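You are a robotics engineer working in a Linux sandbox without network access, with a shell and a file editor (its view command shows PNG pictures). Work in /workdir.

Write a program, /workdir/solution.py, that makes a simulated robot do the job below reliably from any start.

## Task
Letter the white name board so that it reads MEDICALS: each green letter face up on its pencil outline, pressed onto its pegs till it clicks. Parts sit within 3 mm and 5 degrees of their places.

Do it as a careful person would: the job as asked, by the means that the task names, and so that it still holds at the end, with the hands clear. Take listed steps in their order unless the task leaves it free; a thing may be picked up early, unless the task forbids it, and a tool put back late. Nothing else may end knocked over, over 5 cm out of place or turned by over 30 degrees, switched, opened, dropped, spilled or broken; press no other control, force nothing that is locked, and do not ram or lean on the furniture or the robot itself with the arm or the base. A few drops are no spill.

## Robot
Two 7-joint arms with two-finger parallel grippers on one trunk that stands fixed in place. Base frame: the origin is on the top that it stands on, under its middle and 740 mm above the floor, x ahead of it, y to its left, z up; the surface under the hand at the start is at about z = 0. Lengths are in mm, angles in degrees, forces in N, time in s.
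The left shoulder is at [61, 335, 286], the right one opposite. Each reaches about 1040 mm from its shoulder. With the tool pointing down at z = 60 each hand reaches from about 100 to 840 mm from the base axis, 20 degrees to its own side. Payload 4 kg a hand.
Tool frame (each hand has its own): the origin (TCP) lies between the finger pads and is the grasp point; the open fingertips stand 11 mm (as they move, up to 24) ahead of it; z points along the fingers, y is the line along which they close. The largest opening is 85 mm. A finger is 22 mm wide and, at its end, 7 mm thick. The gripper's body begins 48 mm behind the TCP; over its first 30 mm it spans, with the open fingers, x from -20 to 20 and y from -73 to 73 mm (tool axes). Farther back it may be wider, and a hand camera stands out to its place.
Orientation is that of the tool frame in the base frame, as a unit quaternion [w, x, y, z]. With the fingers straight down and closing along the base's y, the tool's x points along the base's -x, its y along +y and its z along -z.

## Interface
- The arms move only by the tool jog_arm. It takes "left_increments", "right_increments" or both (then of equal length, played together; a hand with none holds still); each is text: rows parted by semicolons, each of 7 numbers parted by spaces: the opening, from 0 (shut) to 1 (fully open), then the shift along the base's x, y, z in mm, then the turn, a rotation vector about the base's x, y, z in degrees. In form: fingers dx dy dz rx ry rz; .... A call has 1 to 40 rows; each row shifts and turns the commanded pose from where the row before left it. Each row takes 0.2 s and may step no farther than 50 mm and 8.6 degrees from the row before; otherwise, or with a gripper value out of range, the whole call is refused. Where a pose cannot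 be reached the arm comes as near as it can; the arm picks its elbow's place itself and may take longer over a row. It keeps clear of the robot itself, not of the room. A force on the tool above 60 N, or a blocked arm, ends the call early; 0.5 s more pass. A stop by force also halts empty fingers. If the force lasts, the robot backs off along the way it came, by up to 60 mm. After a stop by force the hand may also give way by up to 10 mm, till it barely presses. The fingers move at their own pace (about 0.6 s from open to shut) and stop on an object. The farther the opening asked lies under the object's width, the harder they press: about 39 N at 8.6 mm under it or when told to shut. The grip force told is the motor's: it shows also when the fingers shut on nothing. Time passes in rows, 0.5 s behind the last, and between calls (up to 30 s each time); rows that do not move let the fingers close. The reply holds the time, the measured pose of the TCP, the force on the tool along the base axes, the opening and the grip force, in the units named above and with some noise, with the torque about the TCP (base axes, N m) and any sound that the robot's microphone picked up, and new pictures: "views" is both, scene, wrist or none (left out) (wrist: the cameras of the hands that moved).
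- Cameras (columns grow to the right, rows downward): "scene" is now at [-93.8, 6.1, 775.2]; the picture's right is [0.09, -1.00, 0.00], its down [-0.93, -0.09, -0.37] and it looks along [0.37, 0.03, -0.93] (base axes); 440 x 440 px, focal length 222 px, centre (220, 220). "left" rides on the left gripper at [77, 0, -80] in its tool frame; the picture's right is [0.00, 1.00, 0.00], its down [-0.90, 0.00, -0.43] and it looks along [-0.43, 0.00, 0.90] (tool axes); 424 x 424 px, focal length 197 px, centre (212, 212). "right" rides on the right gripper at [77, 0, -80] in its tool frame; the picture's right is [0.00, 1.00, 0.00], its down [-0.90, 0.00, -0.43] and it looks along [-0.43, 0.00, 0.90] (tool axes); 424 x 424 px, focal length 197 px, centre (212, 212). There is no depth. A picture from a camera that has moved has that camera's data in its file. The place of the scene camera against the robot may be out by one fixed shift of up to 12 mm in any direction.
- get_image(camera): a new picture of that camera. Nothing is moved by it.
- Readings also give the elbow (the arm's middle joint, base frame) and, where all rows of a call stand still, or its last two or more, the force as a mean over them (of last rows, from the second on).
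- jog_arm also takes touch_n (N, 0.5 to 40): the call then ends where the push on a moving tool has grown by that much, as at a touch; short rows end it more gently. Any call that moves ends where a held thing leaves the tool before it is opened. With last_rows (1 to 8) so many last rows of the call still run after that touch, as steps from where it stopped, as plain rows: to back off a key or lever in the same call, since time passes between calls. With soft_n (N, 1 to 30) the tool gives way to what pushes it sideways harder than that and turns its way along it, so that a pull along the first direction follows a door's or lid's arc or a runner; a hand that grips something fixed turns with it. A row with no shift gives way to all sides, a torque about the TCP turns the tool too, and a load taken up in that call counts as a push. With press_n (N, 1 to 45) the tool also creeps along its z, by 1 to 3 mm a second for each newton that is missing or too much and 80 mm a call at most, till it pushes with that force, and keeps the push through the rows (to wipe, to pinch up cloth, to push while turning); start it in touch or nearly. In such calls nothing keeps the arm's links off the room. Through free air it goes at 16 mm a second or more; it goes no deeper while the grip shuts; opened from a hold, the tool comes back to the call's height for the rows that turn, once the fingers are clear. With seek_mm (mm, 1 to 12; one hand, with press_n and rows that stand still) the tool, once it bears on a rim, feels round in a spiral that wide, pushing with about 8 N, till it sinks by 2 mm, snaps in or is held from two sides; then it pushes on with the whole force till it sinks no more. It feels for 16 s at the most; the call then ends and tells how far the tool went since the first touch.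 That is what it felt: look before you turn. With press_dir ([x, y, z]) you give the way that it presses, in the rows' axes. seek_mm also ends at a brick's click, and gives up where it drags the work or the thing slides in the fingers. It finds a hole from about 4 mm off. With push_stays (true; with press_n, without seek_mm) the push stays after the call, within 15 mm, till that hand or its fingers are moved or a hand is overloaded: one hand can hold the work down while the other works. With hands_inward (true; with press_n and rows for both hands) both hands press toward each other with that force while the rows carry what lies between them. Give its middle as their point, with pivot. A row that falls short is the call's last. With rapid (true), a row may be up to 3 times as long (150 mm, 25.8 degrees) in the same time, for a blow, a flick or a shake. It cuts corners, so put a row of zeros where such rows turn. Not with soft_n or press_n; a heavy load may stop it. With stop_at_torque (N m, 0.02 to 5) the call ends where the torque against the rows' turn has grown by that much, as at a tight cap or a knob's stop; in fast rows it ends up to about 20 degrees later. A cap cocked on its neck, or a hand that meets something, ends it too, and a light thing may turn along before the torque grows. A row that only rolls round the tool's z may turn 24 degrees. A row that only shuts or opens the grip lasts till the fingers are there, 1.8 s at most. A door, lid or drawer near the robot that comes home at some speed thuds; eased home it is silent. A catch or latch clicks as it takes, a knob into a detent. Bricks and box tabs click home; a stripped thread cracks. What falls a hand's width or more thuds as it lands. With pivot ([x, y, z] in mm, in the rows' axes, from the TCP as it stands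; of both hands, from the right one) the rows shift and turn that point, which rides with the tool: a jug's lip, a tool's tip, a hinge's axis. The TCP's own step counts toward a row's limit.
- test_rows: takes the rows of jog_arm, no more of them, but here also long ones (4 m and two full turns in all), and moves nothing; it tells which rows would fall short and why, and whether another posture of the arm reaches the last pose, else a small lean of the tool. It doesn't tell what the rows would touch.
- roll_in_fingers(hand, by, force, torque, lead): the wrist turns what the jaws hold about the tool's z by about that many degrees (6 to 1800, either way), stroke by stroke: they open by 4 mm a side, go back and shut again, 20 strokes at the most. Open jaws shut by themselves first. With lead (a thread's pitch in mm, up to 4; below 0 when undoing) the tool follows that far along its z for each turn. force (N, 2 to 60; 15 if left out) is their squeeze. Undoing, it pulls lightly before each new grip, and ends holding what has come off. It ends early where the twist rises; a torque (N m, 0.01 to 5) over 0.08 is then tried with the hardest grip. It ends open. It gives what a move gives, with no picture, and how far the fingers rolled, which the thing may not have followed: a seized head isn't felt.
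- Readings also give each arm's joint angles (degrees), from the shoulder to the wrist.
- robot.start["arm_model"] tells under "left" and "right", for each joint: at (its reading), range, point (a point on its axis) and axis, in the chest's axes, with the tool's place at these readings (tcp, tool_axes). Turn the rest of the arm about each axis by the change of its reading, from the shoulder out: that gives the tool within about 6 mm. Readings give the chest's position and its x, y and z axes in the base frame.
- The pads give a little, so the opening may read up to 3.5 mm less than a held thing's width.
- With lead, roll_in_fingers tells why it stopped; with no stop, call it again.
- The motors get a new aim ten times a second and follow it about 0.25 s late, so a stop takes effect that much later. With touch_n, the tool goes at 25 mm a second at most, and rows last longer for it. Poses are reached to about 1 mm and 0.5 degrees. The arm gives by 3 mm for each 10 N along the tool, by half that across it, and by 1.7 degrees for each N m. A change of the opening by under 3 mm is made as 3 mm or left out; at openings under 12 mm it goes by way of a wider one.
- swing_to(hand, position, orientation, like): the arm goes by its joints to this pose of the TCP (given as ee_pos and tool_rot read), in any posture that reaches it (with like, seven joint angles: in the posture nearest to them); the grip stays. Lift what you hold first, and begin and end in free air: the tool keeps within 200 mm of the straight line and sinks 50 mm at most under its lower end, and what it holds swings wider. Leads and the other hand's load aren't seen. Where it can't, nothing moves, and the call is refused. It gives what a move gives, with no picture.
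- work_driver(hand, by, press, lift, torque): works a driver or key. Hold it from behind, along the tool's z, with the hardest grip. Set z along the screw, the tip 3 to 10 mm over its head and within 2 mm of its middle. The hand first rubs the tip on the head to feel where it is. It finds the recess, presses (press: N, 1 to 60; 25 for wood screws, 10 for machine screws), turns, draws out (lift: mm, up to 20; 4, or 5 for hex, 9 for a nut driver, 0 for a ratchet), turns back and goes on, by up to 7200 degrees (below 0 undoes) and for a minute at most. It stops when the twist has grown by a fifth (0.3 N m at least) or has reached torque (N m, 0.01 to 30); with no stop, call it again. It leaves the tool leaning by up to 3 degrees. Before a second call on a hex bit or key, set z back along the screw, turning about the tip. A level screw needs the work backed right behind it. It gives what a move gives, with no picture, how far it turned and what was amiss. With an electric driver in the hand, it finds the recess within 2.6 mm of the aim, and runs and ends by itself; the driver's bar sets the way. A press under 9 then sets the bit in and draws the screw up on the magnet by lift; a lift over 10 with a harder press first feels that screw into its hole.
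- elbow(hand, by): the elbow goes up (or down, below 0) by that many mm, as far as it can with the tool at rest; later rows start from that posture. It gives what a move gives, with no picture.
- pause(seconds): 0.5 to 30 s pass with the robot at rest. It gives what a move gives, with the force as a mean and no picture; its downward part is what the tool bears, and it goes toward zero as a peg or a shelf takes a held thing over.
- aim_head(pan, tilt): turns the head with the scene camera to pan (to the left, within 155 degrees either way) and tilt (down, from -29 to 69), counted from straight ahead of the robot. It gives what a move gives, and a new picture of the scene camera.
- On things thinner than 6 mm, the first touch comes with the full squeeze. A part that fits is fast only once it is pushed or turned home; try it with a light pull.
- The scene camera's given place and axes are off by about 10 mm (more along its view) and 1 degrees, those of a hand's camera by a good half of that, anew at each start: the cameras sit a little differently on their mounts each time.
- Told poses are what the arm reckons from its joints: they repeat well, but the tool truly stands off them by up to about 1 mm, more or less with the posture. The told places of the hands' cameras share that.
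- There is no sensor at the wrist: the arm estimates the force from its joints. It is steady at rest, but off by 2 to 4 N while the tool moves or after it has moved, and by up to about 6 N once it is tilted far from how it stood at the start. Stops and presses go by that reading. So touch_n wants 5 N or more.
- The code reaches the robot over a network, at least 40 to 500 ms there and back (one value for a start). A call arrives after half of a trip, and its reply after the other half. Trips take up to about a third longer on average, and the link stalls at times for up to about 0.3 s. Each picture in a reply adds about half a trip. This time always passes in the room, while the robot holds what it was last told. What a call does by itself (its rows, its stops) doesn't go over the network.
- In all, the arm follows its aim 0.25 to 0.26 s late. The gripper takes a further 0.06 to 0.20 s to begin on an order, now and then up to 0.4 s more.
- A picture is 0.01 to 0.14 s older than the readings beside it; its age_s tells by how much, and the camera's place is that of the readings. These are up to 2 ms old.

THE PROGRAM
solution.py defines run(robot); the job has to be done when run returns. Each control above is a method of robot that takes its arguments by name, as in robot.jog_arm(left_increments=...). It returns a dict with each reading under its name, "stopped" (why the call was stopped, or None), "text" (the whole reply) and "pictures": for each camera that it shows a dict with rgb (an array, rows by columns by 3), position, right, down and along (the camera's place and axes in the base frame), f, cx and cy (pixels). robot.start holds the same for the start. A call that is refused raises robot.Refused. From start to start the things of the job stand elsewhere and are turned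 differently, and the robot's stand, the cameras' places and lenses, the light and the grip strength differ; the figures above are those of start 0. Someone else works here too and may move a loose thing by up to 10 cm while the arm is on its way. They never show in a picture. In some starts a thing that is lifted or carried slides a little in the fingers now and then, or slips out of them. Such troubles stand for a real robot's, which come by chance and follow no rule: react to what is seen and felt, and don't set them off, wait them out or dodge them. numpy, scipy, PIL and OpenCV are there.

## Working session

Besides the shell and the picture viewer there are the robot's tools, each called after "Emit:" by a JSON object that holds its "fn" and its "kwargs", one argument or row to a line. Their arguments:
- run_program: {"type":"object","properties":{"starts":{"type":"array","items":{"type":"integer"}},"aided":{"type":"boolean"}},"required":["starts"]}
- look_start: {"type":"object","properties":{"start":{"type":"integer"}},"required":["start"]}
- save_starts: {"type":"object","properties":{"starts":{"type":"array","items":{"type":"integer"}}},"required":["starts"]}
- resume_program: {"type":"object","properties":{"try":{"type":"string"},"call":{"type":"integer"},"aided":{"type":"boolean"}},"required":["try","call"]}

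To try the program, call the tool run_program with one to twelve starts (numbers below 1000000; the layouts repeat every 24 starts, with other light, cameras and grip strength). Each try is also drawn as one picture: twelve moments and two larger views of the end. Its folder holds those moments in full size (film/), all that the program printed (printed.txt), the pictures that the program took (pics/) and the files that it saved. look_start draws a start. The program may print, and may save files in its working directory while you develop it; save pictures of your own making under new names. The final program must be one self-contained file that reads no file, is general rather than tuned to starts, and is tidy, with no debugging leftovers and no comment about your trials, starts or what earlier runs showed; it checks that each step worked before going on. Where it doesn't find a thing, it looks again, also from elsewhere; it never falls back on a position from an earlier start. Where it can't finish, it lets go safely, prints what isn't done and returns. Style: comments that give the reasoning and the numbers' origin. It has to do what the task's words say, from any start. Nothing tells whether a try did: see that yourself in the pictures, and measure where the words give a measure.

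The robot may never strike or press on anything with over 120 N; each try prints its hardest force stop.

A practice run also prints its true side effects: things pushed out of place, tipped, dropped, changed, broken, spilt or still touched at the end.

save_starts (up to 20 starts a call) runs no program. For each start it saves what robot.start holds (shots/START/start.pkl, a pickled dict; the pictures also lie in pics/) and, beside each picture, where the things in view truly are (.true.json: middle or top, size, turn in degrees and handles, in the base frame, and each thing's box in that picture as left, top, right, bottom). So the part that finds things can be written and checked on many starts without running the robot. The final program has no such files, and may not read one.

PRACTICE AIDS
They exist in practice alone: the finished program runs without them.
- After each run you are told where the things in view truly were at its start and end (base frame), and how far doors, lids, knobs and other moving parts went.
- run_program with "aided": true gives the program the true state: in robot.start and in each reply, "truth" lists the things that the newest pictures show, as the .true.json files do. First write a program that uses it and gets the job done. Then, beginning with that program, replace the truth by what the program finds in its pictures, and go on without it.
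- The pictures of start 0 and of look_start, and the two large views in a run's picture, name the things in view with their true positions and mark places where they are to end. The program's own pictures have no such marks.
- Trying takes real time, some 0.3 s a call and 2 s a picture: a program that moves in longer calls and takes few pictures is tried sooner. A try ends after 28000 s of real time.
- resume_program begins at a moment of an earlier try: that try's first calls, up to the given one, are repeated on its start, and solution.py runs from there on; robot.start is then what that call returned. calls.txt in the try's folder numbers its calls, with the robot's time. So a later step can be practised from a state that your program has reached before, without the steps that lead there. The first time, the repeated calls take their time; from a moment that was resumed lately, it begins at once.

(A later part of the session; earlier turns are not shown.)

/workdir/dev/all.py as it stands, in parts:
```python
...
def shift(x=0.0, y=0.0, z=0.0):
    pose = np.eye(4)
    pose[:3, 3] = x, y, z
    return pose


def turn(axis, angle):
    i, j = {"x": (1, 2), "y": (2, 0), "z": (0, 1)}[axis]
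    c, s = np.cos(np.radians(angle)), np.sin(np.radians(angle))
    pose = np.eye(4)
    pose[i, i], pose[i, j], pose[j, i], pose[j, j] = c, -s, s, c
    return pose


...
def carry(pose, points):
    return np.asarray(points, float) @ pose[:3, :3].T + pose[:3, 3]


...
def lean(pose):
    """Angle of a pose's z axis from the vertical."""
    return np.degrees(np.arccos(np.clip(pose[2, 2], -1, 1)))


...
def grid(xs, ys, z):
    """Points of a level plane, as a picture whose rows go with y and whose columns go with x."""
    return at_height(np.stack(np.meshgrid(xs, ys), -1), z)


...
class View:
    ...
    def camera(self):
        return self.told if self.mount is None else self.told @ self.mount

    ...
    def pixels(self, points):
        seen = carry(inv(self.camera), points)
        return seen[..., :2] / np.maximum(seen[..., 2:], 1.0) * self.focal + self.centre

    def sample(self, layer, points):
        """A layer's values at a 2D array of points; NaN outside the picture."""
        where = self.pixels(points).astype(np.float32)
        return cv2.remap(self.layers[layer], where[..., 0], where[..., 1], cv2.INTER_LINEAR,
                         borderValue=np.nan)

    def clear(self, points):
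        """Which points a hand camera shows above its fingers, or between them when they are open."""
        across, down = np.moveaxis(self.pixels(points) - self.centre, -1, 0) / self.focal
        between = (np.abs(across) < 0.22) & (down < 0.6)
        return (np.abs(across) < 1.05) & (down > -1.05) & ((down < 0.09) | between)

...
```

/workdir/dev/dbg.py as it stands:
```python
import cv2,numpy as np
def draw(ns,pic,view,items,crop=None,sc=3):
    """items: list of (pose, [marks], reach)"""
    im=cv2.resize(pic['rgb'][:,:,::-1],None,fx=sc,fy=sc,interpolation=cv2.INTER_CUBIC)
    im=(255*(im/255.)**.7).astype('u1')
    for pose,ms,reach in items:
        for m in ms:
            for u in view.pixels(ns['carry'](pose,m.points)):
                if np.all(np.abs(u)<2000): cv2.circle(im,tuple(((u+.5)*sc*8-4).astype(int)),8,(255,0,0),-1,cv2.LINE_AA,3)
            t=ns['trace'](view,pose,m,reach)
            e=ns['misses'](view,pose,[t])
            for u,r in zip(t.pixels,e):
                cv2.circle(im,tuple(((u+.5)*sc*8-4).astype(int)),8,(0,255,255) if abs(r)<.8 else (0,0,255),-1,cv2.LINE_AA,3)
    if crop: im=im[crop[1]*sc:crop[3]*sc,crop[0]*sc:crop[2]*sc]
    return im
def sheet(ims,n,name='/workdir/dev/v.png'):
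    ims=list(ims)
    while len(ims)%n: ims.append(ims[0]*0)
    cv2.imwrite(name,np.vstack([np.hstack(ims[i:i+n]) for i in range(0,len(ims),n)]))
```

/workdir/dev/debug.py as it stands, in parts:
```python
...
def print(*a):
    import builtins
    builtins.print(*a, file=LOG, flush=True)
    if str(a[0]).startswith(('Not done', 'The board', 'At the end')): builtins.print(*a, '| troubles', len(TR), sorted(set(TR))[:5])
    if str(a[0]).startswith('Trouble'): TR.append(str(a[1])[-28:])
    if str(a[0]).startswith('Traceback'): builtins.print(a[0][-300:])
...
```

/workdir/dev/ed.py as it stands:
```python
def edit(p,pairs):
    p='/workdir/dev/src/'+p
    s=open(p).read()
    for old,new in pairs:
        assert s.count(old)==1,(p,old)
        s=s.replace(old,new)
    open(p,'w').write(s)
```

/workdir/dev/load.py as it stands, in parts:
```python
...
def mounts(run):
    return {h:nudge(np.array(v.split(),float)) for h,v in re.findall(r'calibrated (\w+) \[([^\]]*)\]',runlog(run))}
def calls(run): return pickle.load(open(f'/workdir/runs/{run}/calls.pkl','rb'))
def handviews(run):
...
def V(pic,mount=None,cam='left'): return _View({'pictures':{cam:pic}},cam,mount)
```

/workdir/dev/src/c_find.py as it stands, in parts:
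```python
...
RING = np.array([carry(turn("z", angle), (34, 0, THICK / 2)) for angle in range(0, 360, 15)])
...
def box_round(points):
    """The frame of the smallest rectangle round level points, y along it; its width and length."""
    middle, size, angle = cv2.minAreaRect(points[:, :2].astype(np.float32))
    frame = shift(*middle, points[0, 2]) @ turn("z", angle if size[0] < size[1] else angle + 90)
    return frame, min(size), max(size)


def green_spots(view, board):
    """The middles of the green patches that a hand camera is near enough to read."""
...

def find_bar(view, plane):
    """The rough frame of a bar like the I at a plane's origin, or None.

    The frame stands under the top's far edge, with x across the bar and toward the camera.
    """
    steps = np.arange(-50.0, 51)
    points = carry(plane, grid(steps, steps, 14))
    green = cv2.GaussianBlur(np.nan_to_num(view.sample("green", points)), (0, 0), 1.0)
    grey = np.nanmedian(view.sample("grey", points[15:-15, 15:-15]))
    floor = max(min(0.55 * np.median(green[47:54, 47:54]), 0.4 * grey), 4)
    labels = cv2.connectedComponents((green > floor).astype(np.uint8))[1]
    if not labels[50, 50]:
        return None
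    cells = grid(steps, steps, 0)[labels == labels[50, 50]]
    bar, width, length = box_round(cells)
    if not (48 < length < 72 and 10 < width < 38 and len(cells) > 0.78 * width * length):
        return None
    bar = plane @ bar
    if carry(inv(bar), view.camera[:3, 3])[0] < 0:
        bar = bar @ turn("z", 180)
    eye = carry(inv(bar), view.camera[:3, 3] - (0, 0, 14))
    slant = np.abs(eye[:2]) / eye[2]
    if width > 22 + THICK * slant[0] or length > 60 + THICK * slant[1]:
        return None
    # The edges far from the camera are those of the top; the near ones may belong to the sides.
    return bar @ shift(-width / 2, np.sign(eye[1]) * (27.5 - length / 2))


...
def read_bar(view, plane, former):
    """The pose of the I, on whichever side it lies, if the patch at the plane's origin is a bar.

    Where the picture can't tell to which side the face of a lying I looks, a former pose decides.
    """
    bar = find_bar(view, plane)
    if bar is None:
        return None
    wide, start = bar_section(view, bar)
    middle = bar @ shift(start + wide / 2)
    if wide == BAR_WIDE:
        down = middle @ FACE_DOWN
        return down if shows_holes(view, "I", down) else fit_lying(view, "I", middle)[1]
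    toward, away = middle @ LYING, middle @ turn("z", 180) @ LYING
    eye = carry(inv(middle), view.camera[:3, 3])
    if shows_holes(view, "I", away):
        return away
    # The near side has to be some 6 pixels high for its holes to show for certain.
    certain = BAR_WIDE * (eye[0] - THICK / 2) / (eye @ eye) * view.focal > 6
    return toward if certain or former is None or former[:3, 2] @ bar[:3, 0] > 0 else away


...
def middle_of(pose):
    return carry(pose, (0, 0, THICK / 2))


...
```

```bash
cd /workdir; cat > /tmp/q.py <<'E'
exec(open('dev/load.py').read())
ims=[]
for run,i,pt in (('022_start73',271,(449,-178)),('022_start37',262,(504,7)),('022_start37',275,(504,7)),('022_start31',298,(618,-297))):
    C=calls(run); M=mounts(run)
    h=C[i][1]['camera']; p=C[i][2]['pictures'][h]; v=V(p,M[h])
    T={}
    for q in C[:i+1]:
        if isinstance(q[2],dict): T.update({t['name']:t for t in q[2].get('truth') or []})
    b=T['name board']; board=shift(*b['centre'][:2],18)@turn('z',b['yaw'])
    sp=green_spots(v,board); print(run,i,T['letter i']['centre'],np.array(sp),v.camera[:3,3])
    spot=min(sp,key=lambda s:norm(s[:2]-pt))
    plane=shift(*spot[:2],0); steps=np.arange(-50.,51); points=carry(plane,grid(steps,steps,14))
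    green = cv2.GaussianBlur(np.nan_to_num(v.sample("green", points)), (0, 0), 1.0)
    grey = np.nanmedian(v.sample("grey", points[15:-15, 15:-15]))
    floor = max(min(0.55 * np.median(green[47:54, 47:54]), 0.4 * grey), 4)
    labels = cv2.connectedComponents((green > floor).astype(np.uint8))[1]
    cells = grid(steps, steps, 0)[labels == labels[50, 50]]
    bar, width, length = box_round(cells)
    eye = carry(inv(plane@bar), v.camera[:3, 3] - (0, 0, 14)); slant = np.abs(eye[:2]) / eye[2]
    print('  floor',floor,grey,'w,l',width,length,len(cells)/width/length,slant,find_bar(v,plane) is not None, green[50,30:70:2].round(),green[30:70:2,50].round())
    w=v.pixels(points).astype('f4'); rgb=cv2.remap(p['rgb'][:,:,::-1],w[...,0],w[...,1],1); rgb=(255*(rgb/255.)**.6).astype('u1')
    ims+=[cv2.resize(x,None,fx=4,fy=4) for x in (rgb,cv2.cvtColor(((labels==labels[50,50])*255).astype('u1'),cv2.COLOR_GRAY2BGR))]
sheet(ims,4)
E
python3 /tmp/q.py
```

```text
022_start73 271 [449.0, -178.0, 7.0] [[ 461.56 -187.52   16.  ]] [ 562.6  -226.67  125.31]
  floor 13.845408 90.00781 w,l 21.49724006652832 51.853694915771484 0.5481239713681432 [0.94 0.28] False [10. 12. 13. 12. 12. 11. 11. 14. 21. 26. 26. 23. 18. 11.  3. -0.  0.  0. -1. -1.] [ 1.  6.  9. 12. 15. 19. 21. 21. 23. 25. 26. 27. 27. 26. 24. 21. 19. 15. 12. 10.]
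022_start37 262 [504.0, 7.0, 7.0] [[494.07   7.78  16.  ]
 [540.82  23.4   16.  ]] [385.86  11.49 134.21]
  floor 15.5768795 49.34668 w,l 14.863235473632812 53.06916809082031 0.9153381417858095 [0.87 0.06] True [ 4.  4.  4.  5.  9. 22. 35. 39. 41. 39. 28. 19. 15. 14. 15. 15. 13. 10.  7.  3.] [31. 31. 29. 30. 29. 29. 29. 29. 27. 28. 28. 29. 28. 29. 29. 28. 28. 28. 28. 29.]
022_start37 275 [504.0, 7.0, 7.0] [[495.54   8.    16.  ]
 [546.83  22.14  16.  ]] [385.42   8.86 122.35]
  floor 18.321255 53.21484 w,l 14.170570373535156 53.033424377441406 0.9460903201072917 [0.97 0.04] True [ 3.  3.  3.  4. 14. 30. 37. 40. 42. 42. 33. 21. 16. 16. 16. 15. 15. 13.  9.  3.] [37. 36. 36. 36. 36. 34. 34. 34. 33. 33. 33. 33. 34. 33. 32. 32. 32. 33. 32. 32.]Traceback (most recent call last):
  File "/tmp/q.py", line 5, in <module>
    h=C[i][1]['camera']; p=C[i][2]['pictures'][h]; v=V(p,M[h])
      ~~~~~~~^^^^^^^^^^
KeyError: 'camera'
```

View /workdir/dev/v.png

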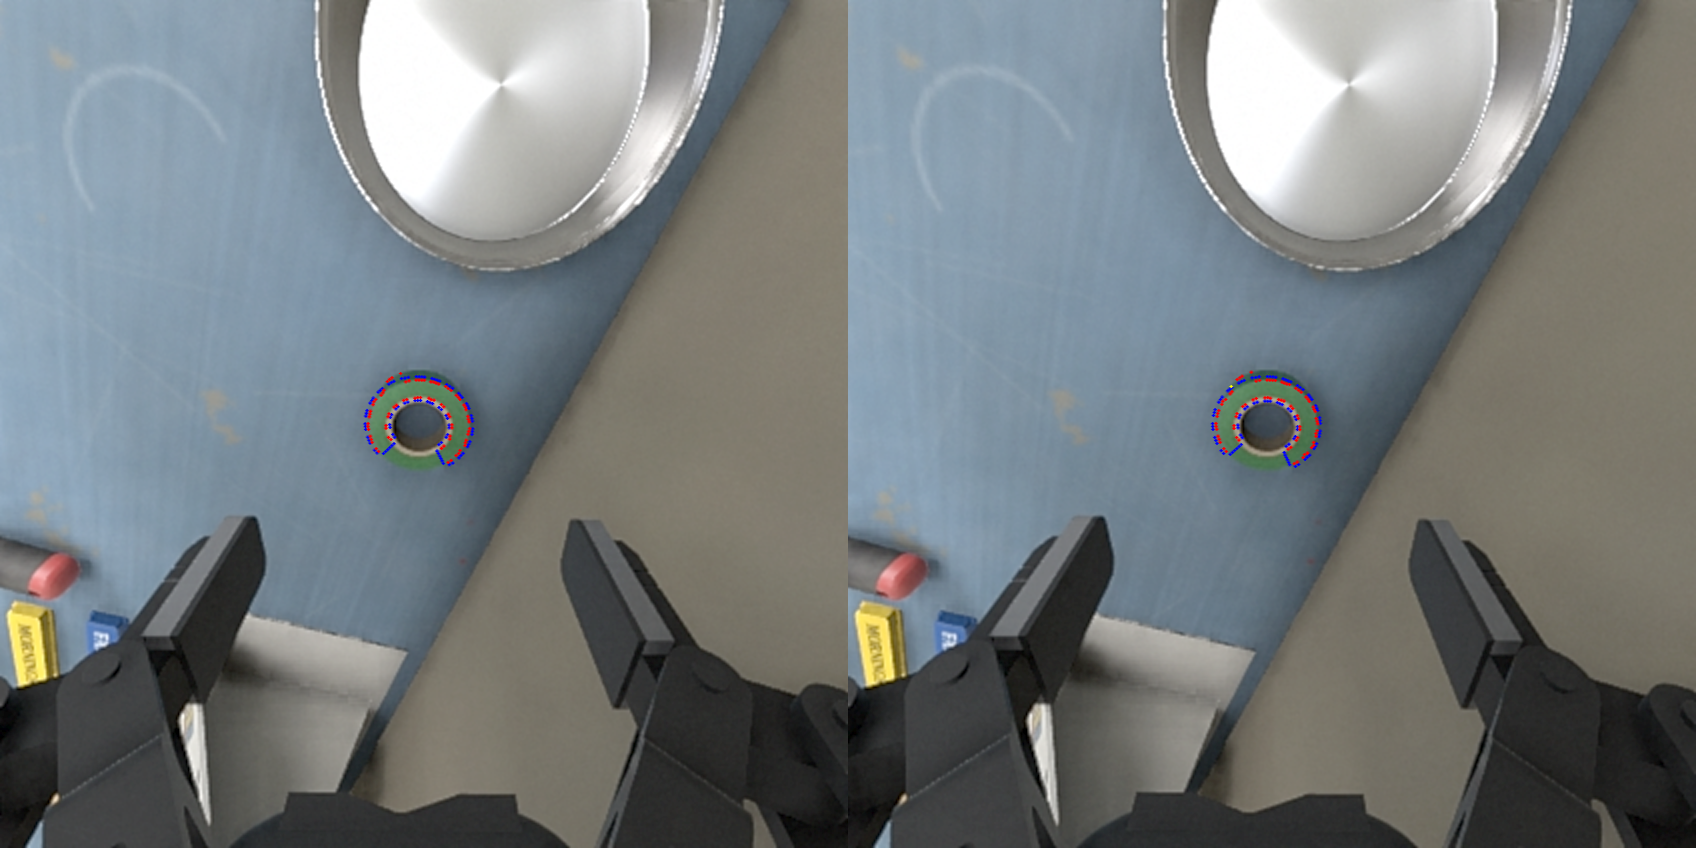

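```bash
cd /workdir; cat > dev/mkbars.py <<'E'
exec(open('dev/load.py').read())
out=[]
for run in sorted(os.listdir('runs')):
    if run<'011' or not os.path.exists(f'runs/{run}/calls.pkl'): continue
    C=calls(run); seen=set()
    for i,p,v,T,now in handviews(run):
        t=now.get('letter i')
        if t is None or 'name board' not in T or t['centre'][2]>9: continue
        c=np.array(t['centre']); eye=v.camera[:3,3]
        if not v.clear(c+RING-(0,0,8)).all() or norm(c-eye)>min(430,1.9*(eye[2]-16)): continue
        key=tuple(np.round(np.r_[c,eye]/15))
        if key in seen: continue
        seen.add(key)
        b=T['name board']; out.append((run,i,p,v.mount,shift(*b['centre'][:2],18)@turn('z',b['yaw']),t))
pickle.dump(out,open('dev/bars2.pkl','wb')); print(len(out))
E
python3 dev/mkbars.py
cat > dev/t44.py <<'E'
exec(open('dev/load.py').read())
import collections
st=collections.Counter(); E=[]
for run,i,p,m,board,t in pickle.load(open('dev/bars2.pkl','rb')):
    v=V(p,m); c=np.array(t['centre']); sp=[s for s in green_spots(v,board) if norm(s-c)<35]
    if not sp: st['nospot']+=1; print(run,i,'nospot',c,round(norm(c-v.camera[:3,3]))); continue
    pose=read_bar(v,shift(*sp[0][:2],0),None)
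    if pose is None: st['none']+=1; print(run,i,'none',c,t['tilt'],round(norm(c-v.camera[:3,3]))); continue
    e=norm(middle_of(pose)-c)
    if e>5 or abs(lean(pose)-t['tilt'])>20: st['wrong']+=1; print(run,i,'WRONG',c,t['tilt'],middle_of(pose),round(lean(pose)),round(norm(c-v.camera[:3,3])))
    else: st['ok']+=1; E.append(e)
print(st,np.percentile(E,[50,90,99]))
E
python3 dev/t44.py > /tmp/old.txt; tail -1 /tmp/old.txt
cat > /tmp/e.py <<'E'
exec(open('/workdir/dev/ed.py').read())
edit('c_find.py',[('''def find_bar(view, plane):
    """The rough frame of a bar like the I at a plane's origin, or None.

    The frame stands under the top's far edge, with x across the bar and toward the camera.
    """''','''def find_bar(view, plane, share):
    """The rough frame of a bar like the I at a plane's origin, or None.

    What has that share of the green at the origin belongs to the bar. The frame stands under the
    top's far edge, with x across the bar and toward the camera.
    """'''),
('min(0.55 * np.median','min(share * np.median'),
('''    bar = find_bar(view, plane)
    if bar is None:
''','''    # A side has a third of the face's green; but so may a glow on the table or a thing nearby.
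    bars = (find_bar(view, plane, share) for share in (0.25, 0.55))
    bar = next((bar for bar in bars if bar is not None), None)
    if bar is None:
''')])
E
python3 /tmp/e.py; python3 dev/t44.py > /tmp/new.txt; diff /tmp/old.txt /tmp/new.txt; echo; cat /tmp/new.txt
```

```text
318
Counter({'ok': 268, 'nospot': 25, 'none': 21, 'wrong': 4}) [1.43 2.56 4.08]
2,4c2
< 013_start39 166 none [ 430. -208.    7.] 90 163
< 013_start42 16 WRONG [ 461. -113.    7.] 90 [ 458.44 -117.98    6.25] 90 176
< 013_start42 37 WRONG [ 461. -113.    7.] 90 [ 456.8  -116.22    6.25] 90 175
---
> 013_start42 13 WRONG [ 461. -113.    7.] 90 [ 458.99 -118.62    6.25] 90 238
7d4
< 013_start51 222 none [ 575. -175.    7.] 90 158
31d27
< 022_start37 262 none [504.   7.   7.] 90 174
33d28
< 022_start37 275 WRONG [504.   7.   7.] 90 [488.15   7.6    8.  ] 0 165
46,47d40
< 022_start73 104 none [ 449. -178.    7.] 90 170
< 022_start73 157 none [ 449. -178.    7.] 90 171
50,51c43
< 022_start76 171 none [333.  -3.   8.] 0 242
< Counter({'ok': 268, 'nospot': 25, 'none': 21, 'wrong': 4}) [1.43 2.56 4.08]
---
> Counter({'ok': 276, 'nospot': 25, 'none': 15, 'wrong': 2}) [1.31 2.37 4.08]

012_start26 193 nospot [ 454. -238.    7.] 184
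013_start42 13 WRONG [ 461. -113.    7.] 90 [ 458.99 -118.62    6.25] 90 238
013_start50 173 nospot [ 453. -238.    7.] 173
013_start50 194 nospot [ 475. -175.    7.] 174
013_start51 276 nospot [ 575. -175.    7.] 173
018_start57 79 nospot [527. 141.   7.] 228
018_start67 184 nospot [ 297. -115.    7.] 195
018_start68 99 nospot [ 200. -360.    7.] 156
018_start70 98 none [497.   1.   8.] 0 178
021_start57 111 none [648.  97.   8.] 180 167
021_start57 114 nospot [648.  97.   8.] 269
021_start57 117 none [648.  97.   8.] 180 160
021_start57 173 nospot [648.  97.   8.] 251
021_start57 335 nospot [648.  97.   8.] 248
022_start31 177 nospot [ 322. -334.    7.] 258
022_start31 209 nospot [ 467. -147.    8.] 243
022_start31 297 none [ 619. -296.    7.] 90 171
022_start31 381 none [ 619. -296.    7.] 90 181
022_start31 433 none [ 619. -296.    7.] 90 278
022_start31 519 none [ 619. -296.    7.] 90 259
022_start31 585 none [ 619. -296.    7.] 90 193
022_start37 47 nospot [ 400. -164.    7.] 164
022_start37 119 nospot [504.   7.   7.] 248
022_start37 176 WRONG [504.   7.   7.] 90 [499.35   8.61   8.  ] 0 291
022_start37 179 nospot [504.   7.   7.] 184
022_start37 182 nospot [504.   7.   7.] 243
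022_start37 222 nospot [504.   7.   7.] 238
022_start37 265 nospot [504.   7.   7.] 252
022_start37 278 nospot [504.   7.   7.] 175
022_start37 281 nospot [504.   7.   7.] 234
022_start51 302 none [ 574. -185.    7.] 90 293
022_start51 352 nospot [ 574. -185.    7.] 230
022_start51 356 none [ 574. -185.    7.] 90 272
022_start51 366 none [ 574. -185.    7.] 90 244
022_start51 368 nospot [ 574. -185.    7.] 238
022_start51 372 none [ 574. -185.    7.] 90 255
022_start51 396 none [ 574. -185.    7.] 90 208
022_start51 416 none [ 574. -185.    7.] 90 246
022_start51 432 none [ 574. -185.    7.] 90 272
022_start51 610 nospot [ 574. -185.    7.] 256
022_start74 225 nospot [ 454. -238.    7.] 186
022_start74 246 nospot [ 500. -200.    7.] 188
Counter({'ok': 276, 'nospot': 25, 'none': 15, 'wrong': 2}) [1.31 2.37 4.08]
```

```bash
cd /workdir; cat > /tmp/q.py <<'E'
exec(open('dev/load.py').read())
want={('012_start26',193),('013_start50',173),('013_start50',194),('013_start51',276),('018_start57',79),('018_start67',184),('018_start68',99),('022_start31',177),('022_start31',209),('022_start37',47),('022_start74',225),('022_start74',246)}
ims=[]
for run,i,p,m,board,t in pickle.load(open('dev/bars2.pkl','rb')):
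    if (run,i) not in want: continue
    v=V(p,m); c=np.array(t['centre']); steps=np.arange(-50,50,.3)
    pts=grid(c[0]+steps,c[1]+steps,14); w=v.pixels(pts).astype('f4'); im=cv2.remap(p['rgb'][:,:,::-1],w[...,0],w[...,1],1)
    cv2.putText(im,f'{run} {i}',(5,20),0,.5,(0,255,255),1); ims.append(im)
    k=len(steps)//2; print(run,i,p['rgb'][tuple(np.round(w[k,k][::-1]).astype(int))],im[20,20][::-1])
sheet(ims,4)
E
python3 /tmp/q.py
```

```text
012_start26 193 [100 113  99] [ 84  99 108]
013_start50 173 [83 97 90] [ 75  88 108]
013_start50 194 [85 97 91] [ 90 106 128]
013_start51 276 [75 79 68] [ 89  94 101]
018_start57 79 [83 89 73] [ 93  99 103]
018_start67 184 [120 143 132] [24 40 32]
018_start68 99 [109 125 112] [ 81  92 101]
022_start31 177 [109 125 108] [255 255   0]
022_start31 209 [128 143 124] [255 255   0]
022_start37 47 [ 98 122 109] [255 255   0]
022_start74 225 [ 97 109 107] [255 255   0]
022_start74 246 [ 93 107 103] [255 255   0]
```

View /workdir/dev/v.png

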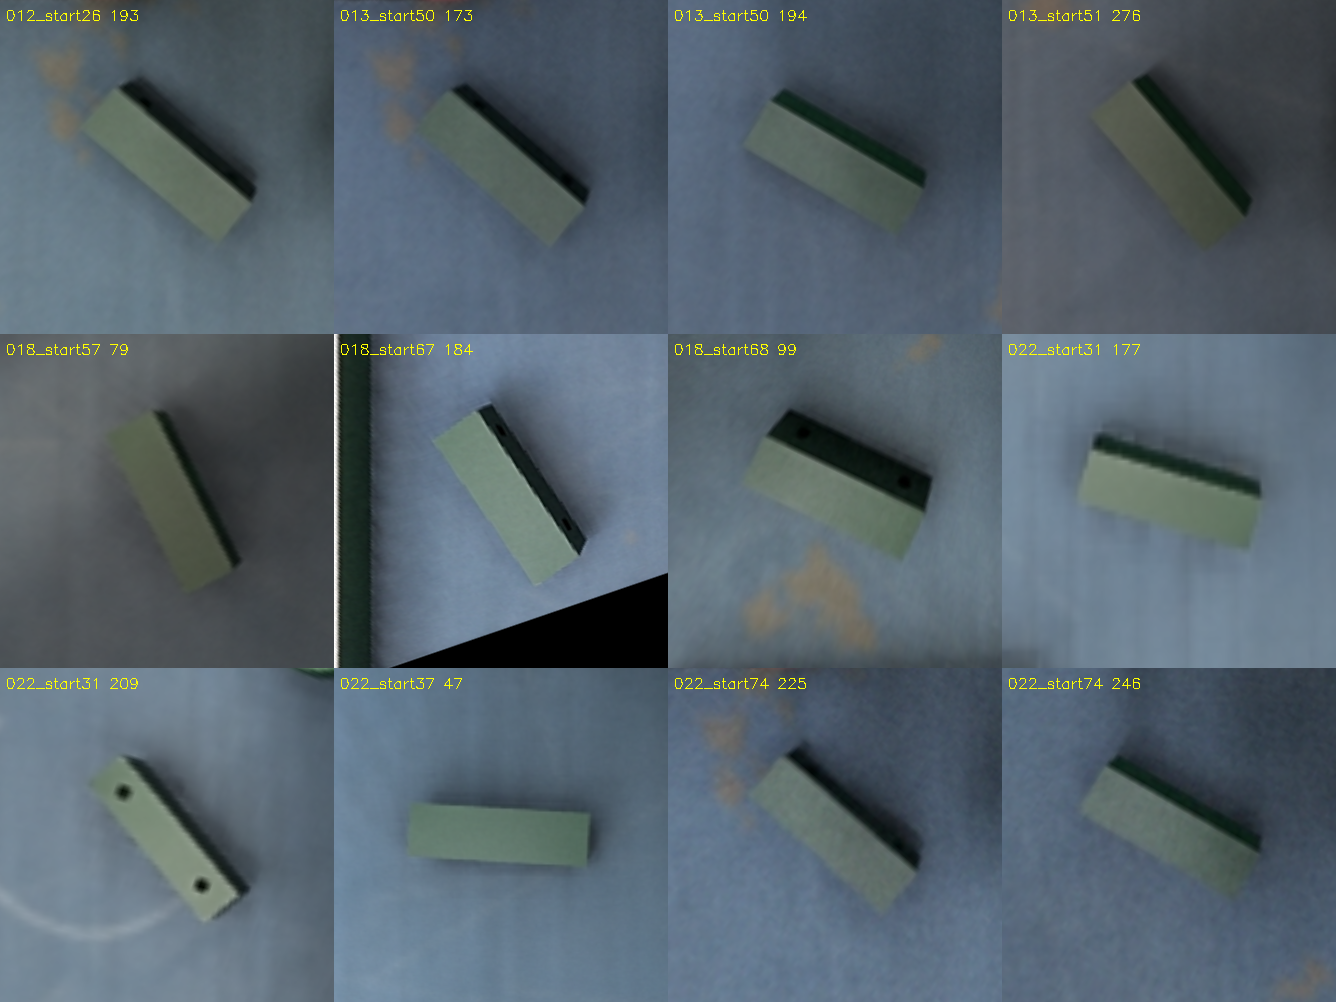

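```bash
cd /workdir; ls; ls dev; cat dev/build.sh; wc -l dev/src/*.py; cat dev/src/a_geometry.py
```

```text
dev
pics
runs
shots
solution.py
start0
all.py
avg.npy
avg.py
ba.py
ba2.py
bars.pkl
bars2.pkl
base.py
boards.pkl
boards13.pkl
boards2.pkl
build.sh
col.py
dbg.py
debug.py
drops.py
e1.py
e2.py
e3.py
ed.py
hands.pkl
hands2.pkl
holes.pkl
kin.py
list.py
load.py
m0.png
m1.png
m2.png
m3.png
mkbars.py
mkboard.py
mkboard2.py
mkhand.py
mkhand2.py
mont.py
pb.sh
pics.py
pics2.py
poly.pkl
poly.py
pr.sh
rect.py
replay.py
runs
shots
showlog.py
src
src_020
t.py
t1.py
t10.py
t11.py
t12.py
t13.py
t14.py
t15.py
t16.py
t17.py
t18.py
t19.py
t2.py
t20.py
t21.py
t22.py
t23.py
t24.py
t25.py
t26.py
t27.py
t28.py
t29.py
t3.py
t30.py
t31.py
t32.py
t33.py
t34.py
t35.py
t36.py
t37.py
t38.py
t39.py
t4.py
t40.py
t41.py
t42.py
t43.py
t44.py
t5.py
t6.py
t7.py
t8.py
t9.py
v.png
v2.png
views.pkl
x1.py
x2.py
x3.py
x4.py
x5.py
x6.py
#!/bin/bash
cd /workdir; cat dev/src/*.py dev/debug.py dev/${1:-x5}.py > solution.py; python3 -m pyflakes solution.py 2>/dev/null | head; python3 -c "import solution"
  180 dev/src/a_geometry.py
  183 dev/src/b_vision.py
  454 dev/src/c_find.py
  274 dev/src/d_arm.py
   85 dev/src/e_grips.py
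  610 dev/src/f_job.py
 1786 total
"""Letter the name board MEDICALS.

The scene camera finds the board and whatever is green. Each hand calibrates its own camera on the
board, then reads the letters by their shape. A letter is gripped by its edges, measured in the
fingers against the board's markings in one and the same picture, lowered onto its pegs and pressed
till it clicks. A letter that lies on its side, or that no hand can take straight to its place, is
first set down on a free spot of the table.

Lengths are in mm, angles in degrees, forces in N. A pose is a 4 x 4 matrix.
"""
import copy
import itertools
from collections import namedtuple

import cv2
import numpy as np
from numpy.linalg import inv, norm
from scipy.optimize import least_squares
from scipy.spatial.transform import Rotation


# ---------------------------------------------------------------- poses

def shift(x=0.0, y=0.0, z=0.0):
    pose = np.eye(4)
    pose[:3, 3] = x, y, z
    return pose


def turn(axis, angle):
    i, j = {"x": (1, 2), "y": (2, 0), "z": (0, 1)}[axis]
    c, s = np.cos(np.radians(angle)), np.sin(np.radians(angle))
    pose = np.eye(4)
    pose[i, i], pose[i, j], pose[j, i], pose[j, j] = c, -s, s, c
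    return pose


def nudge(six):
    """The pose of a shift and a rotation vector."""
    pose = shift(*six[:3])
    pose[:3, :3] = Rotation.from_rotvec(six[3:], degrees=True).as_matrix()
    return pose


def step_between(start, end):
    """Shift and rotation vector, in base axes, that lead from one pose to another."""
    spin = Rotation.from_matrix(end[:3, :3] @ start[:3, :3].T).as_rotvec(degrees=True)
    return np.r_[end[:3, 3] - start[:3, 3], spin]


def carry(pose, points):
    return np.asarray(points, float) @ pose[:3, :3].T + pose[:3, 3]


def bearing(vector):
    return np.degrees(np.arctan2(vector[1], vector[0]))


def lean(pose):
    """Angle of a pose's z axis from the vertical."""
    return np.degrees(np.arccos(np.clip(pose[2, 2], -1, 1)))


def wrap(angle):
    return (angle + 180) % 360 - 180


def at_height(points, z):
    points = np.asarray(points, float)
    return np.concatenate([points, np.full_like(points[..., :1], z)], -1)


def grid(xs, ys, z):
    """Points of a level plane, as a picture whose rows go with y and whose columns go with x."""
    return at_height(np.stack(np.meshgrid(xs, ys), -1), z)


def pointing(heading, tilt):
    """Tool axes, fingers down, with the hand camera toward heading; tilt raises the camera's side."""
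    return turn("z", heading) @ turn("x", 180) @ turn("y", tilt)


# ---------------------------------------------------------------- the board and its letters
# The shapes are measured off the board, in rectified close-ups of its pencil outlines. A letter's
# frame has its origin in the middle of its back, x along the writing and z toward its face; the
# board's frame has the same axes, in the middle of its top.

WORD = "MEDICALS"
THICK = 16.0                 # of a letter
BOARD_TOP = 18.0             # above the table
BOARD_HALF = (235.0, 70.0)
BAND_HALF = (228.0, 63.0)    # middle line of the green border
PEG_HIGH = 7.0
PENCIL_INSET = 0.27          # the pencil line runs this far inside a letter's edge
PLACE_X = dict(zip(WORD, (-169, -111, -58, -16.5, 23.5, 77, 129, 175)))
PLACE_Y = -20.0
BAR_WIDE = 12.5              # the I
# A letter at rest over a point: face up, on its side and facing along x, and face down.
UPRIGHT = np.eye(4)
LYING = shift(-THICK / 2, 0, BAR_WIDE / 2) @ turn("y", 90)
FACE_DOWN = shift(z=THICK) @ turn("y", 180)
RESTS = (UPRIGHT, LYING, FACE_DOWN)


def rolls_needed(pose):
    """How many quarter turns a letter is from lying face up."""
    return int((lean(pose) + 30) // 90)


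def mirrored(half, factor):
    return half + [(x * factor[0], y * factor[1]) for x, y in reversed(half)]


S_HALF = [(17.27, 18.6), (12.9, 22.95), (6.6, 25.9), (-0.5, 26.95), (-7.8, 25.65), (-14.1, 22.1),
          (-18.25, 17.05), (-19.85, 10.95), (-18.4, 3.9), (-14, -0.8), (-7.85, -3.7), (0.1, -5.95),
          (5.6, -7.6), (8.2, -9.2), (8.1, -12.15), (4.65, -14.7), (-0.45, -15.6), (-4.7, -14.6),
          (-8.2, -12.26)]

# Outer rings run anticlockwise and holes clockwise, so the letter is always on the left.
OUTLINES = {
    "M": [mirrored([(0, -18.5), (4.15, -18.5), (14.3, 8.9), (14.4, -26.7), (25.6, -26.7),
                    (25.6, 26.7), (11.2, 26.7), (0, -3.15)], (-1, 1))],
    "E": [mirrored([(-18.7, -26.7), (18.7, -26.7), (18.7, -15.5), (-7.55, -15.5), (-7.55, -5),
                    (14.7, -5)], (1, -1))],
    "D": [mirrored([(-21.65, -26.7), (-1.4, -26.7), (3.5, -25.9), (9.1, -23.7), (14.4, -19.3),
                    (18.35, -13.7), (20.7, -7.6), (21.85, 0)], (1, -1)),
          mirrored([(-10.45, 15.5), (-2.5, 15.5), (2.35, 14.55), (6.6, 11.3), (9.35, 6.6),
                    (10.7, 0)], (1, -1))],
    "I": [mirrored([(6, -26.7), (6, 26.7)], (-1, 1))],
    "C": [mirrored([(-10.2, 0), (-8.95, 6.3), (-6.25, 11.2), (-2, 14.5), (3.2, 15.6), (8.05, 13.9),
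                    (12.2, 10.05), (20.85, 16.6), (17, 21.3), (10.95, 25.05), (4.6, 26.8),
                    (-2.1, 26.35), (-8.4, 23.8), (-13.35, 19.9), (-17.5, 14.7), (-20.2, 7.7),
                    (-21.35, 0)], (1, -1))],
    "A": [mirrored([(8.9, -16.65), (12.35, -26.7), (24.45, -26.7), (6.75, 26.7)], (-1, 1)),
          [(5.6, -6.87), (-5.6, -6.87), (0, 10.2)]],
    "L": [[(-17.5, -26.7), (17.5, -26.7), (17.5, -15.5), (-6.4, -15.5), (-6.4, 26.7),
           (-17.5, 26.7)]],
    "S": [S_HALF + [(-x, -y) for x, y in S_HALF]],
}
# Face down, the L and the S show their mirror images, which go by small letters here. The others
# keep their shapes. All show two peg holes then, which lie as the pegs stand on the board.
OUTLINES.update({name.lower(): [[(-x, y) for x, y in OUTLINES[name][0][::-1]]] for name in "LS"})
HOLES = {"M": ((-20, -17), (20, 17)), "E": ((-13, -18), (9, 21)), "D": ((-16, 17), (16, 0)),
         "I": ((0, -18), (0, 18)), "C": ((2, -21), (2, 21)), "A": ((-16, -19.5), (0, 19)),
         "L": ((-12, 18), (10, -21)), "S": ((0, -21), (0, 21))}

# Points on a line or an edge that a picture can show, each with its normal. Layer names the colour
# measure; width is that of a dark line, or 0 for an edge whose colour lies behind the normal.
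Marks = namedtuple("Marks", "points normals layer width")


def marks_along(rings, spacing, z, layer, width=0.0, outset=0.0):
    points, normals = [], []
    for ring in rings:
        for a, b in zip(np.array(ring, float), np.roll(ring, -1, axis=0)):
            length = norm(b - a)
            if length < 2:
                continue
            along = (b - a) / length
            normal = np.array([along[1], -along[0]])
            # Blur rounds the corners, so the points keep 1.2 mm away from them.
            count = max(1, round((length - 2.4) / spacing))
            for s in 1.2 + (length - 2.4) * (np.arange(count) + 0.5) / count:
                points.append(a + s * along + outset * normal)
                normals.append(normal)
    return Marks(at_height(points, z), at_height(normals, 0), layer, width)


def place_of(name):
    return shift(PLACE_X[name], PLACE_Y)


FACES = {name: marks_along(rings, 1.5, THICK, "green", outset=PENCIL_INSET)
         for name, rings in OUTLINES.items()}
PENCIL = {name: marks_along([np.add(ring, (PLACE_X[name], PLACE_Y)) for ring in OUTLINES[name]],
                            3.0, 0, "light", 0.5) for name in WORD}
CORNERS = [(-1, -1), (1, -1), (1, 1), (-1, 1)]
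BAND = marks_along([np.multiply(BAND_HALF, CORNERS)], 4.0, 0, "light", 3.0)
RIM = marks_along([np.multiply(BOARD_HALF, CORNERS)], 3.0, 0, None).points
```

```bash
cd /workdir; cat dev/src/b_vision.py
```

```text
# ---------------------------------------------------------------- measuring in pictures

class View:
    """A picture with its camera. The mount, once it is known, corrects the camera's told pose."""

    def __init__(self, reply, camera, mount=None):
        picture = reply["pictures"][camera]
        r, g, b = cv2.split(picture["rgb"].astype(np.float32))
        # Red is the channel in which the green border and the blue table are darkest.
        self.layers = {"light": r, "green": g - (r + b) / 2, "red": r - (g + b) / 2,
                       "blue": (b - r) / (b + r + 10), "grey": (r + g + b) / 3,
                       "luma": 0.3 * r + 0.59 * g + 0.11 * b}
        axes = np.stack([picture["right"], picture["down"], picture["along"]], 1)
        self.told = shift(*picture["position"])
        self.told[:3, :3] = Rotation.from_matrix(axes).as_matrix()
        self.mount, self.on_hand = mount, camera != "scene"
        self.focal = picture["f"]
        self.centre = np.array([picture["cx"], picture["cy"]]) - 0.5

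    @property
    def camera(self):
        return self.told if self.mount is None else self.told @ self.mount

    @property
    def doubt(self):
        """The angle in radians by which a line of sight may be off, its origin's error included."""
        return 0.005 if self.mount is not None else 0.018 if self.on_hand else 0.028

    def pixels(self, points):
        seen = carry(inv(self.camera), points)
        return seen[..., :2] / np.maximum(seen[..., 2:], 1.0) * self.focal + self.centre

    def sample(self, layer, points):
        """A layer's values at a 2D array of points; NaN outside the picture."""
        where = self.pixels(points).astype(np.float32)
        return cv2.remap(self.layers[layer], where[..., 0], where[..., 1], cv2.INTER_LINEAR,
                         borderValue=np.nan)

    def clear(self, points):
        """Which points a hand camera shows above its fingers, or between them when they are open."""
        across, down = np.moveaxis(self.pixels(points) - self.centre, -1, 0) / self.focal
        between = (np.abs(across) < 0.22) & (down < 0.6)
        return (np.abs(across) < 1.05) & (down > -1.05) & ((down < 0.09) | between)

    def covered(self, letters, heights):
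        """The pixels that these letters, given with their poses, take up at these heights in them."""
        mask = np.zeros(self.layers["green"].shape, np.uint8)
        for (name, pose), z in itertools.product(letters.items(), heights):
            rings = [self.pixels(carry(pose, at_height(ring, z))) for ring in OUTLINES[name]]
            if np.abs(rings[0]).max() < 2000:
                cv2.fillPoly(mask, [np.round(ring * 8).astype(np.int32) for ring in rings], 1, shift=3)
        return cv2.dilate(mask, np.ones((3, 3))).astype(np.float32)

    def without(self, letters, heights=np.linspace(0, THICK, 9)):
        """This view with the green taken out of these letters."""
        view = copy.copy(self)
        green = self.layers["green"] * (1 - self.covered(letters, heights))
        view.layers = {**self.layers, "green": green}
        return view

    def onto(self, points, z):
        """Where the lines of sight through points meet the level z."""
        eye = self.camera[:3, 3]
        return eye + (points - eye) * (z - eye[2]) / (points[..., 2:] - eye[2])


# Where marks were found: the marks' own points, the pixels, and the normals in the picture.
# Shown holds the sums of the squared x and y parts of the normals of all marks that weren't hidden.
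Trace = namedtuple("Trace", "points normals pixels across shown")


def trace(view, pose, marks, reach, faint=False):
    """Look for each mark along its normal, up to reach mm from where the pose puts it.

    With faint, a step in brightness stands in for a green edge that doesn't show.
    """
    here = view.pixels(carry(pose, marks.points))
    tangents = np.cross(marks.normals, (0, 0, 1))
    along = view.pixels(carry(pose, marks.points + tangents)) - here
    across = along[:, ::-1] * (1, -1) / (norm(along, axis=1, keepdims=True) + 1e-9)
    pixel = max(norm(carry(inv(view.camera) @ pose, marks.points), axis=1).min(), 100) / view.focal
    pitch = pixel / 4
    # The profile is compared half a line's width plus the blur to either side of each spot.
    side = round((marks.width / 2 + (2.0 if marks.width else 1.0) * pixel) / pitch)
    count = round(reach / pitch) + side
    offsets = np.arange(-count - side, count + side + 1) * pitch
    spots = carry(pose, marks.points[:, None] + marks.normals[:, None] * offsets[:, None])
    profile = view.sample(marks.layer, spots)
    before, middle, after = profile[:, :-2 * side], profile[:, side:-side], profile[:, 2 * side:]
    offsets = offsets[side:-side]
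    if marks.width:
        # A line is darker than both of its sides, which are alike; that rules out plain edges.
        white = np.maximum(before, after) + 30
        response = ((before + after) / 2 - middle) / white
        merit = response - np.abs(before - after) / white
        least = 0.15 if marks.width > 1 else 0.025
    else:
        response = merit = before - after
        least = 5.0 if marks.layer == "green" else 15.0
    if faint:
        # Glare or shade can take the green out of a face; then a tenth of its brightness will do.
        # Three profiles side by side even out the grain.
        luma = sum(view.sample("luma", spots + aside * tangents[:, None] @ pose[:3, :3].T)
                   for aside in (-0.6, 0, 0.6)) / 3
        before, after = luma[:, :-2 * side], luma[:, 2 * side:]
        pale = ~(merit[:, np.abs(offsets) <= reach] > least).any(1, keepdims=True)
        response = merit = np.where(
            pale, 10 * least * np.abs(before - after) / (np.maximum(before, after) + 30), merit)
    response, merit = np.nan_to_num(response), np.nan_to_num(merit)
    merit = merit * (np.abs(offsets) <= reach) * (1 - 0.4 * (offsets / reach) ** 2)
    best, rows = merit.argmax(1), np.arange(len(merit))
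    near = np.abs(np.arange(len(offsets)) - best[:, None]) <= 1.5 * side
    weight = np.clip(response - 0.4 * response[rows, best, None], 0, None) * near
    offset = weight @ offsets / (weight.sum(1) + 1e-9)
    if marks.layer == "green":
        # The cameras blur colour twice as much as brightness, so a step in brightness that lies
        # within a pixel tells better where the edge is. Light mixes before the gamma of 2.2.
        bright = np.nan_to_num(view.sample("luma", spots)) ** 2.2
        step = np.abs(bright[:, side + 2:2 - side] - bright[:, side - 2:-2 - side])
        step *= np.abs(offsets - offset[:, None]) < 1.5 * pixel
        top = step.max(1)
        weight = np.clip(step - 0.5 * top[:, None], 0, None)
        clear = top > 0.3 * bright[rows, best + side]
        offset = np.where(clear, weight @ offsets / (weight.sum(1) + 1e-9), offset)
    # Fingers and letters are far darker in red than the board, even in the hand's shadow.
    shown = np.isfinite(profile).all(1)
    if marks.layer != "green":
        shown &= view.sample("light", carry(pose, marks.points)[None])[0] > 30
        shown &= np.nan_to_num(view.sample("light", spots) - view.sample("green", spots)).max(1) > 70
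        # At a grazing angle, with over 3 mm to a pixel, the board's markings run together.
        beside = view.pixels(carry(pose, marks.points + marks.normals)) - here
        shown &= np.abs((beside * across).sum(1)) > 1 / 3
    found = shown & (merit[rows, best] > least)
    if 0 < marks.width < 1:
        # Where the white is blown out, a pencil line may vanish.
        shown &= found | (np.median(profile, 1) < 248)
    pixels = view.pixels(carry(pose, marks.points + marks.normals * offset[:, None]))
    return Trace(marks.points[found], marks.normals[found], pixels[found], across[found],
                 (marks.normals[shown, :2] ** 2).sum(0))


def misses(view, pose, traces, swell=0.0):
    """Distances in pixels between the marks, moved outward by swell, and where they were found."""
    return np.concatenate([
        ((view.pixels(carry(pose, t.points + swell * t.normals)) - t.pixels) * t.across).sum(1)
        for t in traces])


def solve(errors, spread, first):
    """Parameters that make pixel errors small, given how far from 0 each is expected to be.

    Neighbouring marks err alike, so each counts as good to half a pixel only. The Cauchy loss
    lets stray marks go, and also an expectation that the picture clearly contradicts.
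    """
    spread = np.array(spread, float)
    result = least_squares(lambda x: np.r_[errors(x * spread) / 0.5, x], first / spread,
                           loss="cauchy", max_nfev=25)
    return result.x * spread


Fit = namedtuple("Fit", "pose share share_x share_y firm_x")


def fit(view, pose, all_marks, spread, reaches, faint=False):
    """Refine a pose on a picture, in rounds of ever shorter reach.

    Spread gives the expected error of the pose in its own axes, and that of the edges' swell (blur
    and exposure move all edges of a thing outward or inward alike). Returns the pose and the share
    of the marks that lie right: of all, and of the unhidden ones that fix it along x and along y.
    Faint edges are easily mistaken, so they count only in the rounds of the shortest reach.
    """
    found, x = pose, np.zeros(7)
    for reach in reaches:
        traces = [trace(view, found, marks, reach, faint and reach <= 2) for marks in all_marks]
        x = solve(lambda x: misses(view, pose @ nudge(x[:6]), traces, x[6]), spread, x)
        found = pose @ nudge(x[:6])
    # A mark lies right within 0.8 pixels or, close to the camera, within half a millimetre.
    off = misses(view, found, traces, x[6])
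    right = np.abs(off) < np.maximum(np.abs(misses(view, found, traces, x[6] + 0.5) - off), 0.8)
    firm = (np.concatenate([t.normals for t in traces])[right, :2] ** 2).sum(0)
    return Fit(found, right.sum() / sum(len(marks.points) for marks in all_marks),
               *firm / (sum(t.shown for t in traces) + 1), firm[0])
```

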